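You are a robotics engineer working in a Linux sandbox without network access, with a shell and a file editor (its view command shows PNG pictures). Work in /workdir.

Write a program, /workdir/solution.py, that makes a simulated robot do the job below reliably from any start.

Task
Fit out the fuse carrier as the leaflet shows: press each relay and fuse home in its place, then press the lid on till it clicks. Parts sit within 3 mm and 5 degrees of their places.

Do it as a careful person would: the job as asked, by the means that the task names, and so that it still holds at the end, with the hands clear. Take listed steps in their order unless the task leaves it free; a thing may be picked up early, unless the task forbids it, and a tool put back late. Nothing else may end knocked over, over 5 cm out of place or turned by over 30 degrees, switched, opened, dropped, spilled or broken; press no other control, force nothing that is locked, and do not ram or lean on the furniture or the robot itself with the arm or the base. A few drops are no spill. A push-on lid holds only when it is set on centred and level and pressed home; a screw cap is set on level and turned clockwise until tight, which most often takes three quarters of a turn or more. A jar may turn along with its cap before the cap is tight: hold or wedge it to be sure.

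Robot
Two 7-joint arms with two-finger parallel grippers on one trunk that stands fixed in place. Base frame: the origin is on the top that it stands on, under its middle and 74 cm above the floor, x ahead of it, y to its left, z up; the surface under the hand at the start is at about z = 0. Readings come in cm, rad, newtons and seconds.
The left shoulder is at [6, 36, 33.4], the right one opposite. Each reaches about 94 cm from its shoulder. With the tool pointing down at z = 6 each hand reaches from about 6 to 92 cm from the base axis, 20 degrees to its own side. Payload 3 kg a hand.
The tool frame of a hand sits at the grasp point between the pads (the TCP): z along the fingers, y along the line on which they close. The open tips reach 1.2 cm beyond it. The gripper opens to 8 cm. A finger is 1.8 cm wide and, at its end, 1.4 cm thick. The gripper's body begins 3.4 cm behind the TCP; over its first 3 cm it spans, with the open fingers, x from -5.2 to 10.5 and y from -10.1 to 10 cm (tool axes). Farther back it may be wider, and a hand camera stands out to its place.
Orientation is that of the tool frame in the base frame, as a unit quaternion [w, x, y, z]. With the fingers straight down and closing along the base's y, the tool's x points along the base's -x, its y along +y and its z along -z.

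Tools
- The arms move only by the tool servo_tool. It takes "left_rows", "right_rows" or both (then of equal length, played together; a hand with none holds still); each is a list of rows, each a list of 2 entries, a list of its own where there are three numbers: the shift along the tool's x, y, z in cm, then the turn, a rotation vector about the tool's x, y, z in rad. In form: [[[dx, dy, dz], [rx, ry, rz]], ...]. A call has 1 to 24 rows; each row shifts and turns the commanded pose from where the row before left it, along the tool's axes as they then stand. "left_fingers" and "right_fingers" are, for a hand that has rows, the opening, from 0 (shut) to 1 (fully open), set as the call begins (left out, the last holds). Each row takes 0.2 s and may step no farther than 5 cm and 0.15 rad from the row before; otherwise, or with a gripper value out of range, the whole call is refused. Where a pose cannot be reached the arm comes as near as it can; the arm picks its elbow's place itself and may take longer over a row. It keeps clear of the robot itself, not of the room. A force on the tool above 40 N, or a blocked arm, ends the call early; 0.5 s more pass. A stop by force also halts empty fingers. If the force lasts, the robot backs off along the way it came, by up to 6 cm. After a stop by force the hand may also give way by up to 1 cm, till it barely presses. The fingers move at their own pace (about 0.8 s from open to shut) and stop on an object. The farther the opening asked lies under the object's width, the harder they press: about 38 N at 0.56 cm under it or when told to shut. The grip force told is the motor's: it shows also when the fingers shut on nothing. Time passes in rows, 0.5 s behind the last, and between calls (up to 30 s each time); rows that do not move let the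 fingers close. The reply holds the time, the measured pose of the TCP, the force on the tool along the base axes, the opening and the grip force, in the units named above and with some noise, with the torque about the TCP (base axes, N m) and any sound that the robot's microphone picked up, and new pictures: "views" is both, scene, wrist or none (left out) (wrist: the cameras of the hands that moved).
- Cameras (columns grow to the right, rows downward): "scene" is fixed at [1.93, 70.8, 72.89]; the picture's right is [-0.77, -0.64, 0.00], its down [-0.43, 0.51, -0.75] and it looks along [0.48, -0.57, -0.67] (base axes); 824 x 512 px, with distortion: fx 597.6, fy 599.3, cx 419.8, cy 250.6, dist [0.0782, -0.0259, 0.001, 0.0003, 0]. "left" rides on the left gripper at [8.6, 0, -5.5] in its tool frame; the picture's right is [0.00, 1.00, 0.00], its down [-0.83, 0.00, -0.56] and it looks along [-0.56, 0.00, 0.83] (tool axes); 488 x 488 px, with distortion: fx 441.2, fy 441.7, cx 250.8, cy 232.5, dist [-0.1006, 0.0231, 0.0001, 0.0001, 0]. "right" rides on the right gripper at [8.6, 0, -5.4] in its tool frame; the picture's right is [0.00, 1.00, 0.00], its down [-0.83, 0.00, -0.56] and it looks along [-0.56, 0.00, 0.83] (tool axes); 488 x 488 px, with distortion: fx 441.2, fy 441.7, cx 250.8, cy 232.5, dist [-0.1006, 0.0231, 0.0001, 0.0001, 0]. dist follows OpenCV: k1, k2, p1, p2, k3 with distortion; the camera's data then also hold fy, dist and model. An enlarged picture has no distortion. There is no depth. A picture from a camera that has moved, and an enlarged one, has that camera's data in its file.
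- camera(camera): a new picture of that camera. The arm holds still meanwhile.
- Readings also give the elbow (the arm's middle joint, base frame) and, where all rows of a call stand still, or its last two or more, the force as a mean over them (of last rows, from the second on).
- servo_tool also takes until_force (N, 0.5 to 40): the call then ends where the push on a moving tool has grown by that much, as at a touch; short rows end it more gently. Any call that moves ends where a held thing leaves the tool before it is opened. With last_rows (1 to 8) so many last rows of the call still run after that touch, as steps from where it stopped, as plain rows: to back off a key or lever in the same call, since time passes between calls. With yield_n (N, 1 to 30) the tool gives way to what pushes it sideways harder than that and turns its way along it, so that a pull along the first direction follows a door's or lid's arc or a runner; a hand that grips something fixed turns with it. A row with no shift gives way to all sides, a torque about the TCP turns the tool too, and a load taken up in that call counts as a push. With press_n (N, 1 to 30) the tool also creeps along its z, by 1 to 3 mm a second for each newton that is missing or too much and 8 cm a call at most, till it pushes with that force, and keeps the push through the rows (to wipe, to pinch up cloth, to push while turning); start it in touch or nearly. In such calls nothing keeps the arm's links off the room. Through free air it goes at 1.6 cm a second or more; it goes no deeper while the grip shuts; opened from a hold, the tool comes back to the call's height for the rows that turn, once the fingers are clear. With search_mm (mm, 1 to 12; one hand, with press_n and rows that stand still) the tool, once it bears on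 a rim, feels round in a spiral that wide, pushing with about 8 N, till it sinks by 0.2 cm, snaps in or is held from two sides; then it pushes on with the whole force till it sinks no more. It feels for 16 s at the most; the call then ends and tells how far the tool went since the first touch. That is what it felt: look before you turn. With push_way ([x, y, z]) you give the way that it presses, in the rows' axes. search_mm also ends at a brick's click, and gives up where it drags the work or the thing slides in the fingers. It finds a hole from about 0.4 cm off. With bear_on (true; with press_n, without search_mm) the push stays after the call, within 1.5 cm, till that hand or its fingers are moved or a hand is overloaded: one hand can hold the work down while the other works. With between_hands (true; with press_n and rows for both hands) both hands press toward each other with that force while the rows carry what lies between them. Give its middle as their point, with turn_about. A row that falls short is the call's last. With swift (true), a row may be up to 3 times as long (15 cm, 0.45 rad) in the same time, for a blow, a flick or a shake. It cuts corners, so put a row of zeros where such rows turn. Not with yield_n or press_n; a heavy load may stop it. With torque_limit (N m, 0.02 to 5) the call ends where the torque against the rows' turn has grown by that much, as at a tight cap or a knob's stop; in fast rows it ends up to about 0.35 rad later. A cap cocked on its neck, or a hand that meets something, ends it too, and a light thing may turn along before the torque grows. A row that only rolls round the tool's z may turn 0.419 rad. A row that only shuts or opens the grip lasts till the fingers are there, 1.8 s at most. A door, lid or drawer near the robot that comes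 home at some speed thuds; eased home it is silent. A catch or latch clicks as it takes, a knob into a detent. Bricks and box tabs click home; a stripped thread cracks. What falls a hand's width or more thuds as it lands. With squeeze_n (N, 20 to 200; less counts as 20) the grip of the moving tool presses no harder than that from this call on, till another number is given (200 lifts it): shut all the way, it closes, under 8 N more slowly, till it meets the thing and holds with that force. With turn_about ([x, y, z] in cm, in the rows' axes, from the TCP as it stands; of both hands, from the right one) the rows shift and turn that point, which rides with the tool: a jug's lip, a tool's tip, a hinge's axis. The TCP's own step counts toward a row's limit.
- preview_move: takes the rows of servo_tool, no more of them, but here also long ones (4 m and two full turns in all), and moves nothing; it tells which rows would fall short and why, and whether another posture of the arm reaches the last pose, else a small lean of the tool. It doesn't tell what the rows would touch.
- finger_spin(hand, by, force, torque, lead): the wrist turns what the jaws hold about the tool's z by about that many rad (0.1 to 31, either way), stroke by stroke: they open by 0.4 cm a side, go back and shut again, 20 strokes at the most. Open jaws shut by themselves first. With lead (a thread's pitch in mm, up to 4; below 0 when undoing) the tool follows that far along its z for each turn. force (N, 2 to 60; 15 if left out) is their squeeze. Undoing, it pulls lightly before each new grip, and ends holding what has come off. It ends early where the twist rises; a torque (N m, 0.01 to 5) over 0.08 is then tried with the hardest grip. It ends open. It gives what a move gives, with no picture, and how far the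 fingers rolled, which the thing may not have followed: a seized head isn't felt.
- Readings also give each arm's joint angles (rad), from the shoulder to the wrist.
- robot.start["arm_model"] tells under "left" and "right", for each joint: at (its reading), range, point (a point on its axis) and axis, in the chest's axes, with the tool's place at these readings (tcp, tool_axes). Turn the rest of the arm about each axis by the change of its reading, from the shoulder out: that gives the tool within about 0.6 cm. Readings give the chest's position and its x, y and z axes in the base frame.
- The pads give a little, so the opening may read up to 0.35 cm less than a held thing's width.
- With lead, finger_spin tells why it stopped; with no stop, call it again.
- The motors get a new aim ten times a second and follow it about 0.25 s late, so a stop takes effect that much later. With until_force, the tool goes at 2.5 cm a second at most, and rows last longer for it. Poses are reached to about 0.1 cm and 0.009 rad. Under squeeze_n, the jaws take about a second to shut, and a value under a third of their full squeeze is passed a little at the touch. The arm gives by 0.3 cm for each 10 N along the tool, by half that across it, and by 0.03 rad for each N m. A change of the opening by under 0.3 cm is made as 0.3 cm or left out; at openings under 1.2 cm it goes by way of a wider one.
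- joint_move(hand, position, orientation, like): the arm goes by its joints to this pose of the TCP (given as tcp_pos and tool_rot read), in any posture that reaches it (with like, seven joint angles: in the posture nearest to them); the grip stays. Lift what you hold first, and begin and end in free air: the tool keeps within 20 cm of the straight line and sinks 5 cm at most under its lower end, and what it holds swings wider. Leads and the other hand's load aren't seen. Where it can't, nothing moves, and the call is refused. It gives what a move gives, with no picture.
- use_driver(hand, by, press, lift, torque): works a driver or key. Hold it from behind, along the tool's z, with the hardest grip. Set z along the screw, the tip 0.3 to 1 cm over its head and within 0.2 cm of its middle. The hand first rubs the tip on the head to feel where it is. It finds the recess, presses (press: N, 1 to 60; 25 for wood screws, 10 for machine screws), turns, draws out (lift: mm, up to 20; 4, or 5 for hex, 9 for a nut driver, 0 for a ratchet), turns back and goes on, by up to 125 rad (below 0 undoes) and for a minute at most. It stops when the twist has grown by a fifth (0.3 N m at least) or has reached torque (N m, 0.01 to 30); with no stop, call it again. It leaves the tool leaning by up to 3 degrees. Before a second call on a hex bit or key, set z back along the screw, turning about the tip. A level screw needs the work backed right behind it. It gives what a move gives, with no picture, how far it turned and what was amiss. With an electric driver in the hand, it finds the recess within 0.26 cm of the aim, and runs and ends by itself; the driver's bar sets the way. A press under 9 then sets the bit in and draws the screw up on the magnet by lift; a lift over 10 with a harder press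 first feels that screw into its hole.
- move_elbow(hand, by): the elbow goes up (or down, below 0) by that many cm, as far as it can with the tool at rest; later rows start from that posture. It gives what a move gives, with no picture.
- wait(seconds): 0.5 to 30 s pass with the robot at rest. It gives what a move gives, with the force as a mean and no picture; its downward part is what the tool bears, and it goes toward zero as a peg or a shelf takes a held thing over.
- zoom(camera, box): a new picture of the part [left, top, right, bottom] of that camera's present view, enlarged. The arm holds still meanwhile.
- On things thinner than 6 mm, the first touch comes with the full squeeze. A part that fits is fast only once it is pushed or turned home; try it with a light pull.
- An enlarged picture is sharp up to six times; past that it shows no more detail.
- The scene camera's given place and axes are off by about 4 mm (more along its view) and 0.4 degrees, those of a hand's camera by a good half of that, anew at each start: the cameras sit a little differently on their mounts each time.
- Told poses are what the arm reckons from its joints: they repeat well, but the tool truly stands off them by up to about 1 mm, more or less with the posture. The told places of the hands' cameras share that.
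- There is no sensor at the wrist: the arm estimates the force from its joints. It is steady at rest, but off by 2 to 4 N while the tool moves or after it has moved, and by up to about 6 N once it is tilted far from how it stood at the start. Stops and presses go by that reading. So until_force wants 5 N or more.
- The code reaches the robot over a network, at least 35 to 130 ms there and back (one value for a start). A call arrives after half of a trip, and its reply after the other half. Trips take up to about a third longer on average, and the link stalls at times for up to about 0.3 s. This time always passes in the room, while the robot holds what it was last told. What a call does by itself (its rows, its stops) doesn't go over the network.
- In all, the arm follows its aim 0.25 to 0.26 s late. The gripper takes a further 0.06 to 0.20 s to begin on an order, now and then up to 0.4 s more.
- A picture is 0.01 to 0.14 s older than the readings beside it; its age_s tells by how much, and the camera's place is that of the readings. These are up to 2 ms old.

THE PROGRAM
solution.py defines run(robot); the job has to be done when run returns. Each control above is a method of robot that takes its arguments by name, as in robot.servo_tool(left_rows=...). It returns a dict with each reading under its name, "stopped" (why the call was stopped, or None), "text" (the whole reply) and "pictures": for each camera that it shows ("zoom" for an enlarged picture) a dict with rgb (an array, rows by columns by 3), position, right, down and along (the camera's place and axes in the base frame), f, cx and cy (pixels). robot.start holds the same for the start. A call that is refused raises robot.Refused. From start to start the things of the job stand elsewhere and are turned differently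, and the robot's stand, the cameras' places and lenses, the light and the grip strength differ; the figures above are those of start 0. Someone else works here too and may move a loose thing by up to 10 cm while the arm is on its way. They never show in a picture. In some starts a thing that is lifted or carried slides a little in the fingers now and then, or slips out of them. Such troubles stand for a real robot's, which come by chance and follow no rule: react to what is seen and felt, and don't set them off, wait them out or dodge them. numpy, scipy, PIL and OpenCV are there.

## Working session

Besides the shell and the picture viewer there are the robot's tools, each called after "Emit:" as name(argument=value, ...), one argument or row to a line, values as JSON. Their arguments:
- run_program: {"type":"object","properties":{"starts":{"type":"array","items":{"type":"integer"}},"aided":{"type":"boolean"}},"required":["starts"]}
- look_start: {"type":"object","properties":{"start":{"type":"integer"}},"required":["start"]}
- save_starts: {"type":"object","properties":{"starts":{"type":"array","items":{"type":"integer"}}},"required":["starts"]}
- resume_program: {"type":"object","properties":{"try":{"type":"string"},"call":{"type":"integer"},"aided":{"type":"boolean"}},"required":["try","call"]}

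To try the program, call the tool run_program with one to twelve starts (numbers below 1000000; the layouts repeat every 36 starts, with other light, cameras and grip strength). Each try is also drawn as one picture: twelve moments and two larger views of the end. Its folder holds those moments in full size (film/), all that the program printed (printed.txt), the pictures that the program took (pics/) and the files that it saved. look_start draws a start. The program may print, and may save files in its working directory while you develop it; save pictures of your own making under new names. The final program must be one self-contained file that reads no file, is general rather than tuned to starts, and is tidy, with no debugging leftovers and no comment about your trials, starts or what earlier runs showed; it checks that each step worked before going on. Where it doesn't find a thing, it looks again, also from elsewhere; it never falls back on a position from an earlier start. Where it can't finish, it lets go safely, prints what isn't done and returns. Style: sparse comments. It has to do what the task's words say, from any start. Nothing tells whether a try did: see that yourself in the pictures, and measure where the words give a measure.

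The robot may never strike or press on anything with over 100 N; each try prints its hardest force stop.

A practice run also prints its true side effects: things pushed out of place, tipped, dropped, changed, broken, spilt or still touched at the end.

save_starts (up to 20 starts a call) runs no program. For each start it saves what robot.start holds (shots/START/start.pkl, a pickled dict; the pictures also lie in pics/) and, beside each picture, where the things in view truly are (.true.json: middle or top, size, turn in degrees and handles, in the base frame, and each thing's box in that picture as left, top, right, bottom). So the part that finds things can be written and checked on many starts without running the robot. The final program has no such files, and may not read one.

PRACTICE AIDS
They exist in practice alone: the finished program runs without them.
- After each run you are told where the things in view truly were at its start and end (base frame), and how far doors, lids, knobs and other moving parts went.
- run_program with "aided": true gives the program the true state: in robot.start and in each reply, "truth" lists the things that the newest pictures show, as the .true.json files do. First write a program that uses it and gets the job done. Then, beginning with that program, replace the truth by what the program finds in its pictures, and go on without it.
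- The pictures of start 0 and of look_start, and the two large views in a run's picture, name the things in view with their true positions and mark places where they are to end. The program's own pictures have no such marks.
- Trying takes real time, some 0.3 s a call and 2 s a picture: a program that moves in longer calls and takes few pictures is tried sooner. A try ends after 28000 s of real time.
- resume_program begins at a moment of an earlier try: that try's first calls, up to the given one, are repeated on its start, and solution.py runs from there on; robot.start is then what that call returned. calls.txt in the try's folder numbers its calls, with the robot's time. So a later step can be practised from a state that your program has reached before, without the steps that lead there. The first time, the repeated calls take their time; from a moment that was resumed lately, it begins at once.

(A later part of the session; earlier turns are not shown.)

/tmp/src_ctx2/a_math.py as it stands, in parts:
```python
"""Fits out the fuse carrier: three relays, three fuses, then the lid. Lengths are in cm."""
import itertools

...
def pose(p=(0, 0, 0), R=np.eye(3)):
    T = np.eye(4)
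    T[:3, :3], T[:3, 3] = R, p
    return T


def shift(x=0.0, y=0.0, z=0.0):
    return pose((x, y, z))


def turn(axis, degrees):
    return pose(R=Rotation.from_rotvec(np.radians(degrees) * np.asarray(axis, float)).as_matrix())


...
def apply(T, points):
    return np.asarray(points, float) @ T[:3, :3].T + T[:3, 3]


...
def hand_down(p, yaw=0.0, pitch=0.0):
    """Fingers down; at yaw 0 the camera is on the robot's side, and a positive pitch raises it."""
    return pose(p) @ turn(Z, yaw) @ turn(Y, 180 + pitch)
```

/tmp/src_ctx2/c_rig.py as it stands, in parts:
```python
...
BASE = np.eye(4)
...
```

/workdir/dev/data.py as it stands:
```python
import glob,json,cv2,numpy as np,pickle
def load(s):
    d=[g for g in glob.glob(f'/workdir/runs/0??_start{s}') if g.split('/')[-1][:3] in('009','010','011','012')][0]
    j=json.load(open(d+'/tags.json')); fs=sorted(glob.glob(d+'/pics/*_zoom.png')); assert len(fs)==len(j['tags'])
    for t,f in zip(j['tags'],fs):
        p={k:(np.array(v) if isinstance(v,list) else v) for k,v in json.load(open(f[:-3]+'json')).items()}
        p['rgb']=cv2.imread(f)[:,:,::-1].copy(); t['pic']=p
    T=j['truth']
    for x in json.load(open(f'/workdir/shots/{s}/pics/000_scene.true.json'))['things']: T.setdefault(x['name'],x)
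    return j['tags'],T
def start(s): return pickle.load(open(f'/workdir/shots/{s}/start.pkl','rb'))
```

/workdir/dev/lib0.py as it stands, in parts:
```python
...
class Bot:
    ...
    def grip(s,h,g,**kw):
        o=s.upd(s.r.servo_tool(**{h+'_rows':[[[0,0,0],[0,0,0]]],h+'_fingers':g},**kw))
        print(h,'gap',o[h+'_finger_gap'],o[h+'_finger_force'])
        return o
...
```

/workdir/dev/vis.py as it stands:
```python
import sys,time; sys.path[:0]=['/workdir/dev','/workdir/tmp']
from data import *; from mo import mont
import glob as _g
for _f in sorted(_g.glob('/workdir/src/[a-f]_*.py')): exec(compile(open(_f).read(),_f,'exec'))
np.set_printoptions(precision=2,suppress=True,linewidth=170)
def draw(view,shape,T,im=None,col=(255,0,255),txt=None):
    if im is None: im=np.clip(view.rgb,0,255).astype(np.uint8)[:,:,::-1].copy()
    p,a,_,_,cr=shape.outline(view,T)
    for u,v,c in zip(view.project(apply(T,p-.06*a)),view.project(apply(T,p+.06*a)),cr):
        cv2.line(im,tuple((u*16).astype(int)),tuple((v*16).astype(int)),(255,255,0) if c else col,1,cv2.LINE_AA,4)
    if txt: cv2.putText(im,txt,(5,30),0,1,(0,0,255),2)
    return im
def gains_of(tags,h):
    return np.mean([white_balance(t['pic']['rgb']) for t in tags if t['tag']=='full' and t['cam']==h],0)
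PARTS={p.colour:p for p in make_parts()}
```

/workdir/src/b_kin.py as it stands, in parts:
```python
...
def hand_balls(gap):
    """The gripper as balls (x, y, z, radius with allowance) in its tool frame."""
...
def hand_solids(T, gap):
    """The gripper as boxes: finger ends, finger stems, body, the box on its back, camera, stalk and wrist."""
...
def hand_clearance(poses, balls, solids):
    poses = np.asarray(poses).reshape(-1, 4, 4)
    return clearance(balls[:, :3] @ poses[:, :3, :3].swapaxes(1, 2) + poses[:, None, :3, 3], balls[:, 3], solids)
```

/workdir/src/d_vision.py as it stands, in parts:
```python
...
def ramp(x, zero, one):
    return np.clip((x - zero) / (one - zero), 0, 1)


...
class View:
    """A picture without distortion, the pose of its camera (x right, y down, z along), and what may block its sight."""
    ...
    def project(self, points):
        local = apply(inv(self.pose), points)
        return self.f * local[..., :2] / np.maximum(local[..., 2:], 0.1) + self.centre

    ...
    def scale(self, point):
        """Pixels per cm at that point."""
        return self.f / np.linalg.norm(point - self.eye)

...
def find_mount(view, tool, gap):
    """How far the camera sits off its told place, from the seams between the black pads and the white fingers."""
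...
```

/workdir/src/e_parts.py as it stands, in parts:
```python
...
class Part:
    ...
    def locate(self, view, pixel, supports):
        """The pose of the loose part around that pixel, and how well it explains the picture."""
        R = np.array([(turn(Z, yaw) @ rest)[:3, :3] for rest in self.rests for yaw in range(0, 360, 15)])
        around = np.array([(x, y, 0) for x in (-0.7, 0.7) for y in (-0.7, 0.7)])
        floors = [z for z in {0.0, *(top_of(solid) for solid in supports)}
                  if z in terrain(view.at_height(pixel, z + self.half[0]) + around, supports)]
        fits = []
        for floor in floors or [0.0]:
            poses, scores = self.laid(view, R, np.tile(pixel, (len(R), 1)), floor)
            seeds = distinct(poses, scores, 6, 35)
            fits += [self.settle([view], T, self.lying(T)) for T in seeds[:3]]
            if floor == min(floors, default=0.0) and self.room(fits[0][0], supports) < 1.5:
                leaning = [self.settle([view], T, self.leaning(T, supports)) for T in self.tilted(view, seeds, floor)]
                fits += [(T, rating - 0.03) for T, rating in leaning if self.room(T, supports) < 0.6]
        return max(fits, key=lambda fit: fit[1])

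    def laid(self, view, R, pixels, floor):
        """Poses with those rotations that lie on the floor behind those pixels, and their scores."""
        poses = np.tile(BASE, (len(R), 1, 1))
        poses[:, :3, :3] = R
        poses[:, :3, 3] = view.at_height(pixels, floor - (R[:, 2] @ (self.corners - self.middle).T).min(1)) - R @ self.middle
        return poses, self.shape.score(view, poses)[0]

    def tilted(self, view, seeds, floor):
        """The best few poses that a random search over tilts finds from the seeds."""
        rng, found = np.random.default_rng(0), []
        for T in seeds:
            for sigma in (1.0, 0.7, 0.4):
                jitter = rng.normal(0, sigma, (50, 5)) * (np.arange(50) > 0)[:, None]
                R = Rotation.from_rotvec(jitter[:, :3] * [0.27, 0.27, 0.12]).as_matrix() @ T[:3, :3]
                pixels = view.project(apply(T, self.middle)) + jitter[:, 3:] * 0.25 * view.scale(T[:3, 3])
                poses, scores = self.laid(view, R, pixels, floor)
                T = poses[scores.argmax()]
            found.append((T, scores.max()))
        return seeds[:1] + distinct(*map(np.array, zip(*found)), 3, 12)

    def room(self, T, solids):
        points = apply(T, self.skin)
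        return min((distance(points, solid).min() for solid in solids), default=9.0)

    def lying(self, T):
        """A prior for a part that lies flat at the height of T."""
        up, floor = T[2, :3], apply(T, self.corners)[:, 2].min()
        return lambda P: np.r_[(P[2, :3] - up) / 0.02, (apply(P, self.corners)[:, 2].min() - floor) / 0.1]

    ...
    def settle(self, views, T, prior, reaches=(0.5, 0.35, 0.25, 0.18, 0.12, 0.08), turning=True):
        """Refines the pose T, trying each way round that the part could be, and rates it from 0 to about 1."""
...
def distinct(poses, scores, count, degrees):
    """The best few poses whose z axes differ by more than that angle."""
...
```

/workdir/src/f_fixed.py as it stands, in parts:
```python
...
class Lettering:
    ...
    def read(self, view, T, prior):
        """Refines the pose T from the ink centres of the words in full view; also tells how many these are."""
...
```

View /workdir/tmp/a.png

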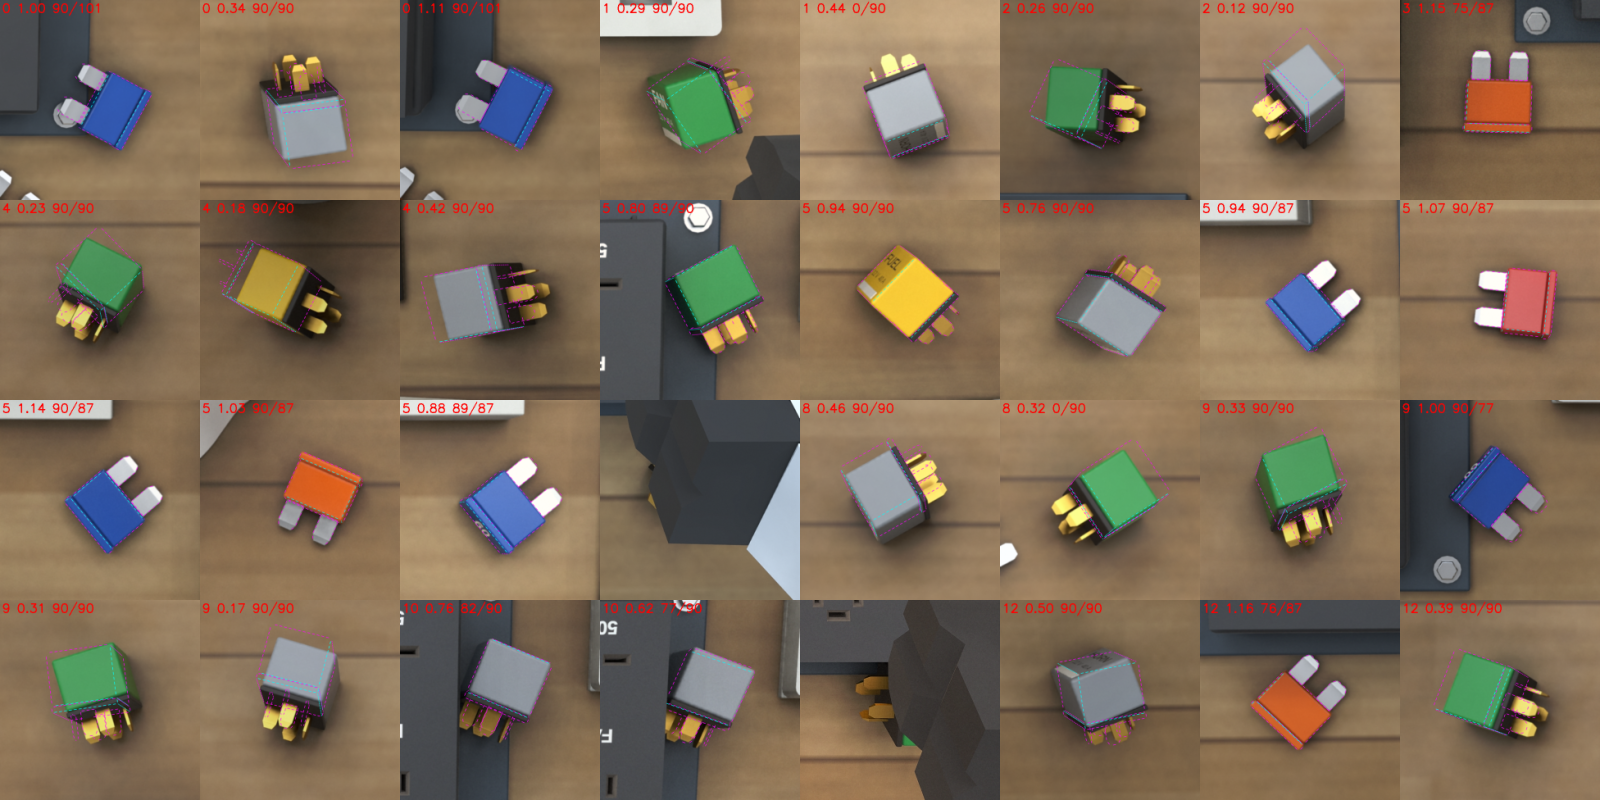

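```bash
cd /workdir && python - <<'E'
s=open('src/e_parts.py').read()
a=s.index("        fits = []\n        for floor"); b=s.index("    def laid(")
s=s[:a]+'''        fits = []
        for floor in sorted(floors, reverse=True) or [0.0]:
            seeds = distinct(*self.laid(view, R, np.tile(pixel, (len(R), 1)), floor), 6, 35)
            fits += [self.settle([view], T, self.lying(T)) for T in self.rummage(view, seeds, floor, 0.0)]
        best, rating = max(fits, key=lambda fit: fit[1])
        room = self.room(best, supports)
        if room > 1.5:
            return best, rating
        leaning = [self.settle([view], T, self.leaning(T, supports)) for T in self.rummage(view, [best] + seeds, floor, 0.27)]
        bar = rating + np.interp(room, (-0.3, 0.1), (-0.1, 0.15))
        leaning = [fit for fit in leaning if fit[1] > bar and abs(self.room(fit[0], supports)) < 0.5]
        return max(leaning, key=lambda fit: fit[1], default=(best, rating))

'''+s[b:]
a=s.index("    def tilted("); b=s.index("    def room(")
s=s[:a]+'''    def rummage(self, view, seeds, floor, tilt):
        """The best few poses that a random search finds from the seeds."""
        rng, found = np.random.default_rng(0), []
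        for T in seeds:
            for sigma in (1.0, 0.7, 0.4):
                jitter = rng.normal(0, sigma, (50, 5)) * (np.arange(50) > 0)[:, None]
                R = Rotation.from_rotvec(jitter[:, :3] * [tilt, tilt, 0.15]).as_matrix() @ T[:3, :3]
                pixels = view.project(apply(T, self.middle)) + jitter[:, 3:] * 0.28 * view.scale(T[:3, 3])
                poses, scores = self.laid(view, R, pixels, floor)
                T = poses[scores.argmax()]
            found.append((T, scores.max()))
        return distinct(*map(np.array, zip(*found)), 3, 10)

'''+s[b:]
open('src/e_parts.py','w').write(s)
E
time python tmp/v1.py
```

```text
432 0.5625488896060873 [0.   0.55 0.65 0.92 1.1 ] [2.06 2.89 3.36 9.  ] [0.15 0.2  0.33 0.65]
50
real	2m14.297s
user	3m51.400s
sys	0m0.333s
```

View /workdir/tmp/a.png

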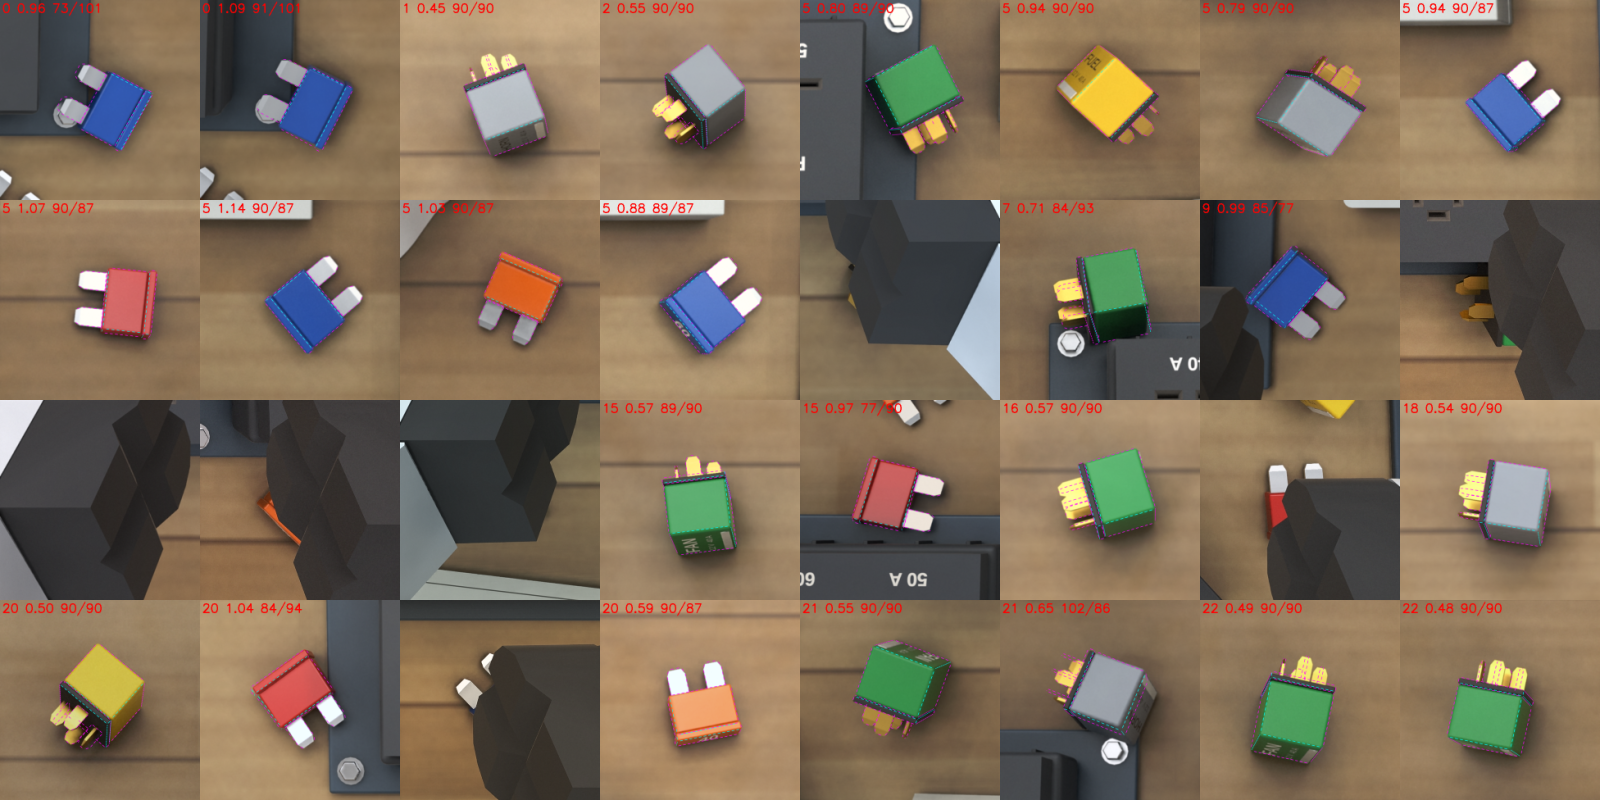

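```bash
cd /workdir
cat > src/g_grips.py <<'E'

# ---------------------------------------------------------------- grips

PAD = np.array([(x, 0, z) for x in np.linspace(-0.8, 0.8, 9) for z in np.linspace(-0.45, 1.15, 9)])
Grip = collections.namedtuple('Grip', 'cost pose width opening')


def moved(poses, points):
    """The points as each of the poses places them."""
    return np.asarray(points, float) @ poses[:, :3, :3].swapaxes(1, 2) + poses[:, None, :3, 3]


def pad_area(part, grips, axis):
    """For tool poses in the part's frame, the smaller of the areas on which the two pads meet its body."""
    areas = []
    for side in (-1, 1):
        off = np.abs(moved(grips, PAD + side * part.half[axis] * Y) - Z * part.height / 2)
        areas.append((ramp(off[..., 1 - axis] - part.half[1 - axis], 0.05, -0.15)
                      * ramp(off[..., 2] - part.height / 2, 0.05, -0.15)).sum(1) * 0.04)
    return np.minimum(*areas)


def pick_grips(part):
    """Ways to take the loose part: costs, tool poses in its frame, widths and openings, as arrays."""
    T, found = part.pose, []
    heights = apply(T, part.corners)[:, 2]
    levels = np.arange(heights.min() + 0.2, heights.max() - 0.3, 0.33)
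    angles = np.array(list(itertools.product((-20, -15, -10, -5, 0, 10, 20, 30, 40, 50), (0, -8, 8, -17, 17), (0, -12, 12))))
    turns = np.array([turn(Y, pitch) @ turn(X, lean) @ turn(Z, skew) @ shift(z=-0.8) for pitch, lean, skew in angles])
    for axis, side in itertools.product(np.flatnonzero(np.abs(T[2, :2]) < 0.7), (1, -1)):
        close, width = side * BASE[axis, :3], 2 * part.half[axis]
        down = min((s * way for way in (BASE[1 - axis, :3], Z) for s in (1, -1)), key=lambda way: T[2, :3] @ way)
        square = pose(part.middle, np.c_[np.cross(close, down), close, down])
        for along, level in itertools.product((0, -0.35, 0.35, -0.7, 0.7, -1.05, 1.05), levels):
            poses = square @ shift(along) @ turns
            lowest = moved(T @ poses, hand_balls(width + 1)[:64, :3])[..., 2].min(1)
            poses[:, :3, 3] += (level - lowest)[:, None] * T[2, :3]
            area = pad_area(part, poses, axis)
            cost = (1.2 / (area + 0.01) + np.abs(angles) @ [0.012, 0.07, 0.06] + 0.2 * abs(along)
                    + 0.4 * (level < 0.3) + 3 * np.maximum(poses[:, :3, 2] @ T[2, :3] + 0.75, 0))
            found += [(cost[area > 0.3] + extra, poses[area > 0.3], np.tile((width, width + spare), ((area > 0.3).sum(), 1)))
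                      for spare, extra in ((1.6, 0), (1.0, 0.4), (0.6, 1.2))]
    return [np.concatenate(column) for column in zip(*found)]


def seat_grips(part):
    """Ways to hold the part from above for pressing it in, the best first."""
    grips = []
    for yaw, height, pitch, along in itertools.product((0, 90, 180, 270), (-0.4, -0.1, 0.2), (0, -12, 12, -24, 24), (0, -0.4, 0.4)):
        axis = int(yaw % 180 == 0)
        T = hand_down((0, 0, part.height + height - 0.8), yaw, pitch) @ shift(along, 0, -0.8)
        cost = 2.5 / (pad_area(part, T[None], axis)[0] + 0.01) + 0.06 * abs(pitch) + abs(along)
        grips += [Grip(cost + extra, T, 2 * part.half[axis], 2 * part.half[axis] + spare) for spare, extra in ((1.3, 0), (0.8, 0.3))]
    return sorted(grips, key=lambda grip: grip.cost)


def hands_apart(giver, giver_gap, takers, taker_gap):
    """The least gap between the giving hand and each taking hand that comes in along its own axis."""
    poses = np.asarray(takers)[:, None] @ np.array([shift(z=-d) for d in (0, 0.8, 1.6, 3)])
    balls, solids = hand_balls(taker_gap), hand_solids(giver, giver_gap)
    return hand_clearance(poses, balls, solids).reshape(len(takers), -1).min(1)
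E
sed -i 's/^import itertools/import collections\nimport itertools/' src/a_math.py; sed -i 's/\[a-f\]_/[a-g]_/' dev/vis.py
cat > tmp/g1.py <<'E'
exec(open('dev/vis.py').read())
for col in ('grey','red'):
    p=PARTS[col]; G=seat_grips(p); print(col,len(G),[(round(g.cost,2),g.pose[:3,3],g.width) for g in G[:6]])
    ax=0 if col=='red' else 1
    for hgt in ((1.7,2.1) if col=='grey' else (1.6,)):
      for along in (0.1,0.4,0.7,1.0):
        row=[]
        for pitch in (-20,-15,-10,-5,0):
            # part lying with +x up; camera on pins side
            A=pose((hgt-p.half[0],0,along),np.c_[-Z,np.cross(-X,-Z),-X])@turn(Y,pitch)
            r=[]
            for hh in (-.4,-.1):
                B=[hand_down((0,0,p.height+hh),y) for y in (90,270)]
                r.append(hands_apart(A,2*p.half[1],B,2*p.half[0]+1.3).max())
            row.append(np.round(r,2))
        print(hgt,along,*row)
E
python tmp/g1.py
```

```text
grey 360 [(np.float64(0.87), array([-0. ,  0. ,  2.2]), np.float64(2.8)), (np.float64(0.87), array([-0. , -0. ,  2.2]), np.float64(2.8)), (np.float64(0.87), array([ 0. , -0. ,  2.2]), np.float64(2.8)), (np.float64(0.87), array([0. , 0. , 2.2]), np.float64(2.8)), (np.float64(1.06), array([-0. ,  0. ,  2.5]), np.float64(2.8)), (np.float64(1.06), array([-0. , -0. ,  2.5]), np.float64(2.8))]
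1.7 0.1 [0.77 0.95] [0.59 0.71] [0.45 0.51] [0.34 0.37] [0.   0.25]
1.7 0.4 [0.64 0.77] [0.51 0.59] [0.4  0.45] [0.19 0.34] [-0.3  0. ]
1.7 0.7 [0.54 0.64] [0.43 0.51] [0.34 0.4 ] [-0.11  0.19] [-0.6 -0.3]
1.7 1.0 [0.44 0.54] [0.35 0.43] [0.04 0.34] [-0.41 -0.11] [-0.9 -0.6]
2.1 0.1 [0.76 0.9 ] [0.79 0.9 ] [0.83 0.9 ] [0.46 0.75] [0.  0.3]
2.1 0.4 [0.73 0.76] [0.78 0.79] [0.58 0.83] [0.16 0.46] [-0.3  0. ]
2.1 0.7 [0.8  0.73] [0.79 0.78] [0.28 0.58] [-0.14  0.16] [-0.6 -0.3]
2.1 1.0 [0.74 0.8 ] [0.49 0.79] [-0.02  0.28] [-0.44 -0.14] [-0.9 -0.6]
red 360 [(np.float64(0.87), array([-0.  , -0.  ,  1.76]), np.float64(0.9)), (np.float64(0.87), array([0.  , 0.  , 1.76]), np.float64(0.9)), (np.float64(1.06), array([-0.  , -0.  ,  2.06]), np.float64(0.9)), (np.float64(1.06), array([0.  , 0.  , 2.06]), np.float64(0.9)), (np.float64(1.17), array([-0.  , -0.  ,  1.76]), np.float64(0.9)), (np.float64(1.17), array([0.  , 0.  , 1.76]), np.float64(0.9))]
1.6 0.1 [0.56 0.56] [0.56 0.56] [0.48 0.56] [-0.02  0.28] [-0.44 -0.14]
1.6 0.4 [0.56 0.56] [0.56 0.56] [0.2  0.48] [-0.32 -0.02] [-0.74 -0.44]
1.6 0.7 [0.56 0.56] [0.49 0.56] [-0.09  0.2 ] [-0.62 -0.32] [-1.04 -0.74]
1.6 1.0 [0.56 0.56] [0.2  0.49] [-0.36 -0.09] [-0.92 -0.62] [-1.2  -1.04]
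```

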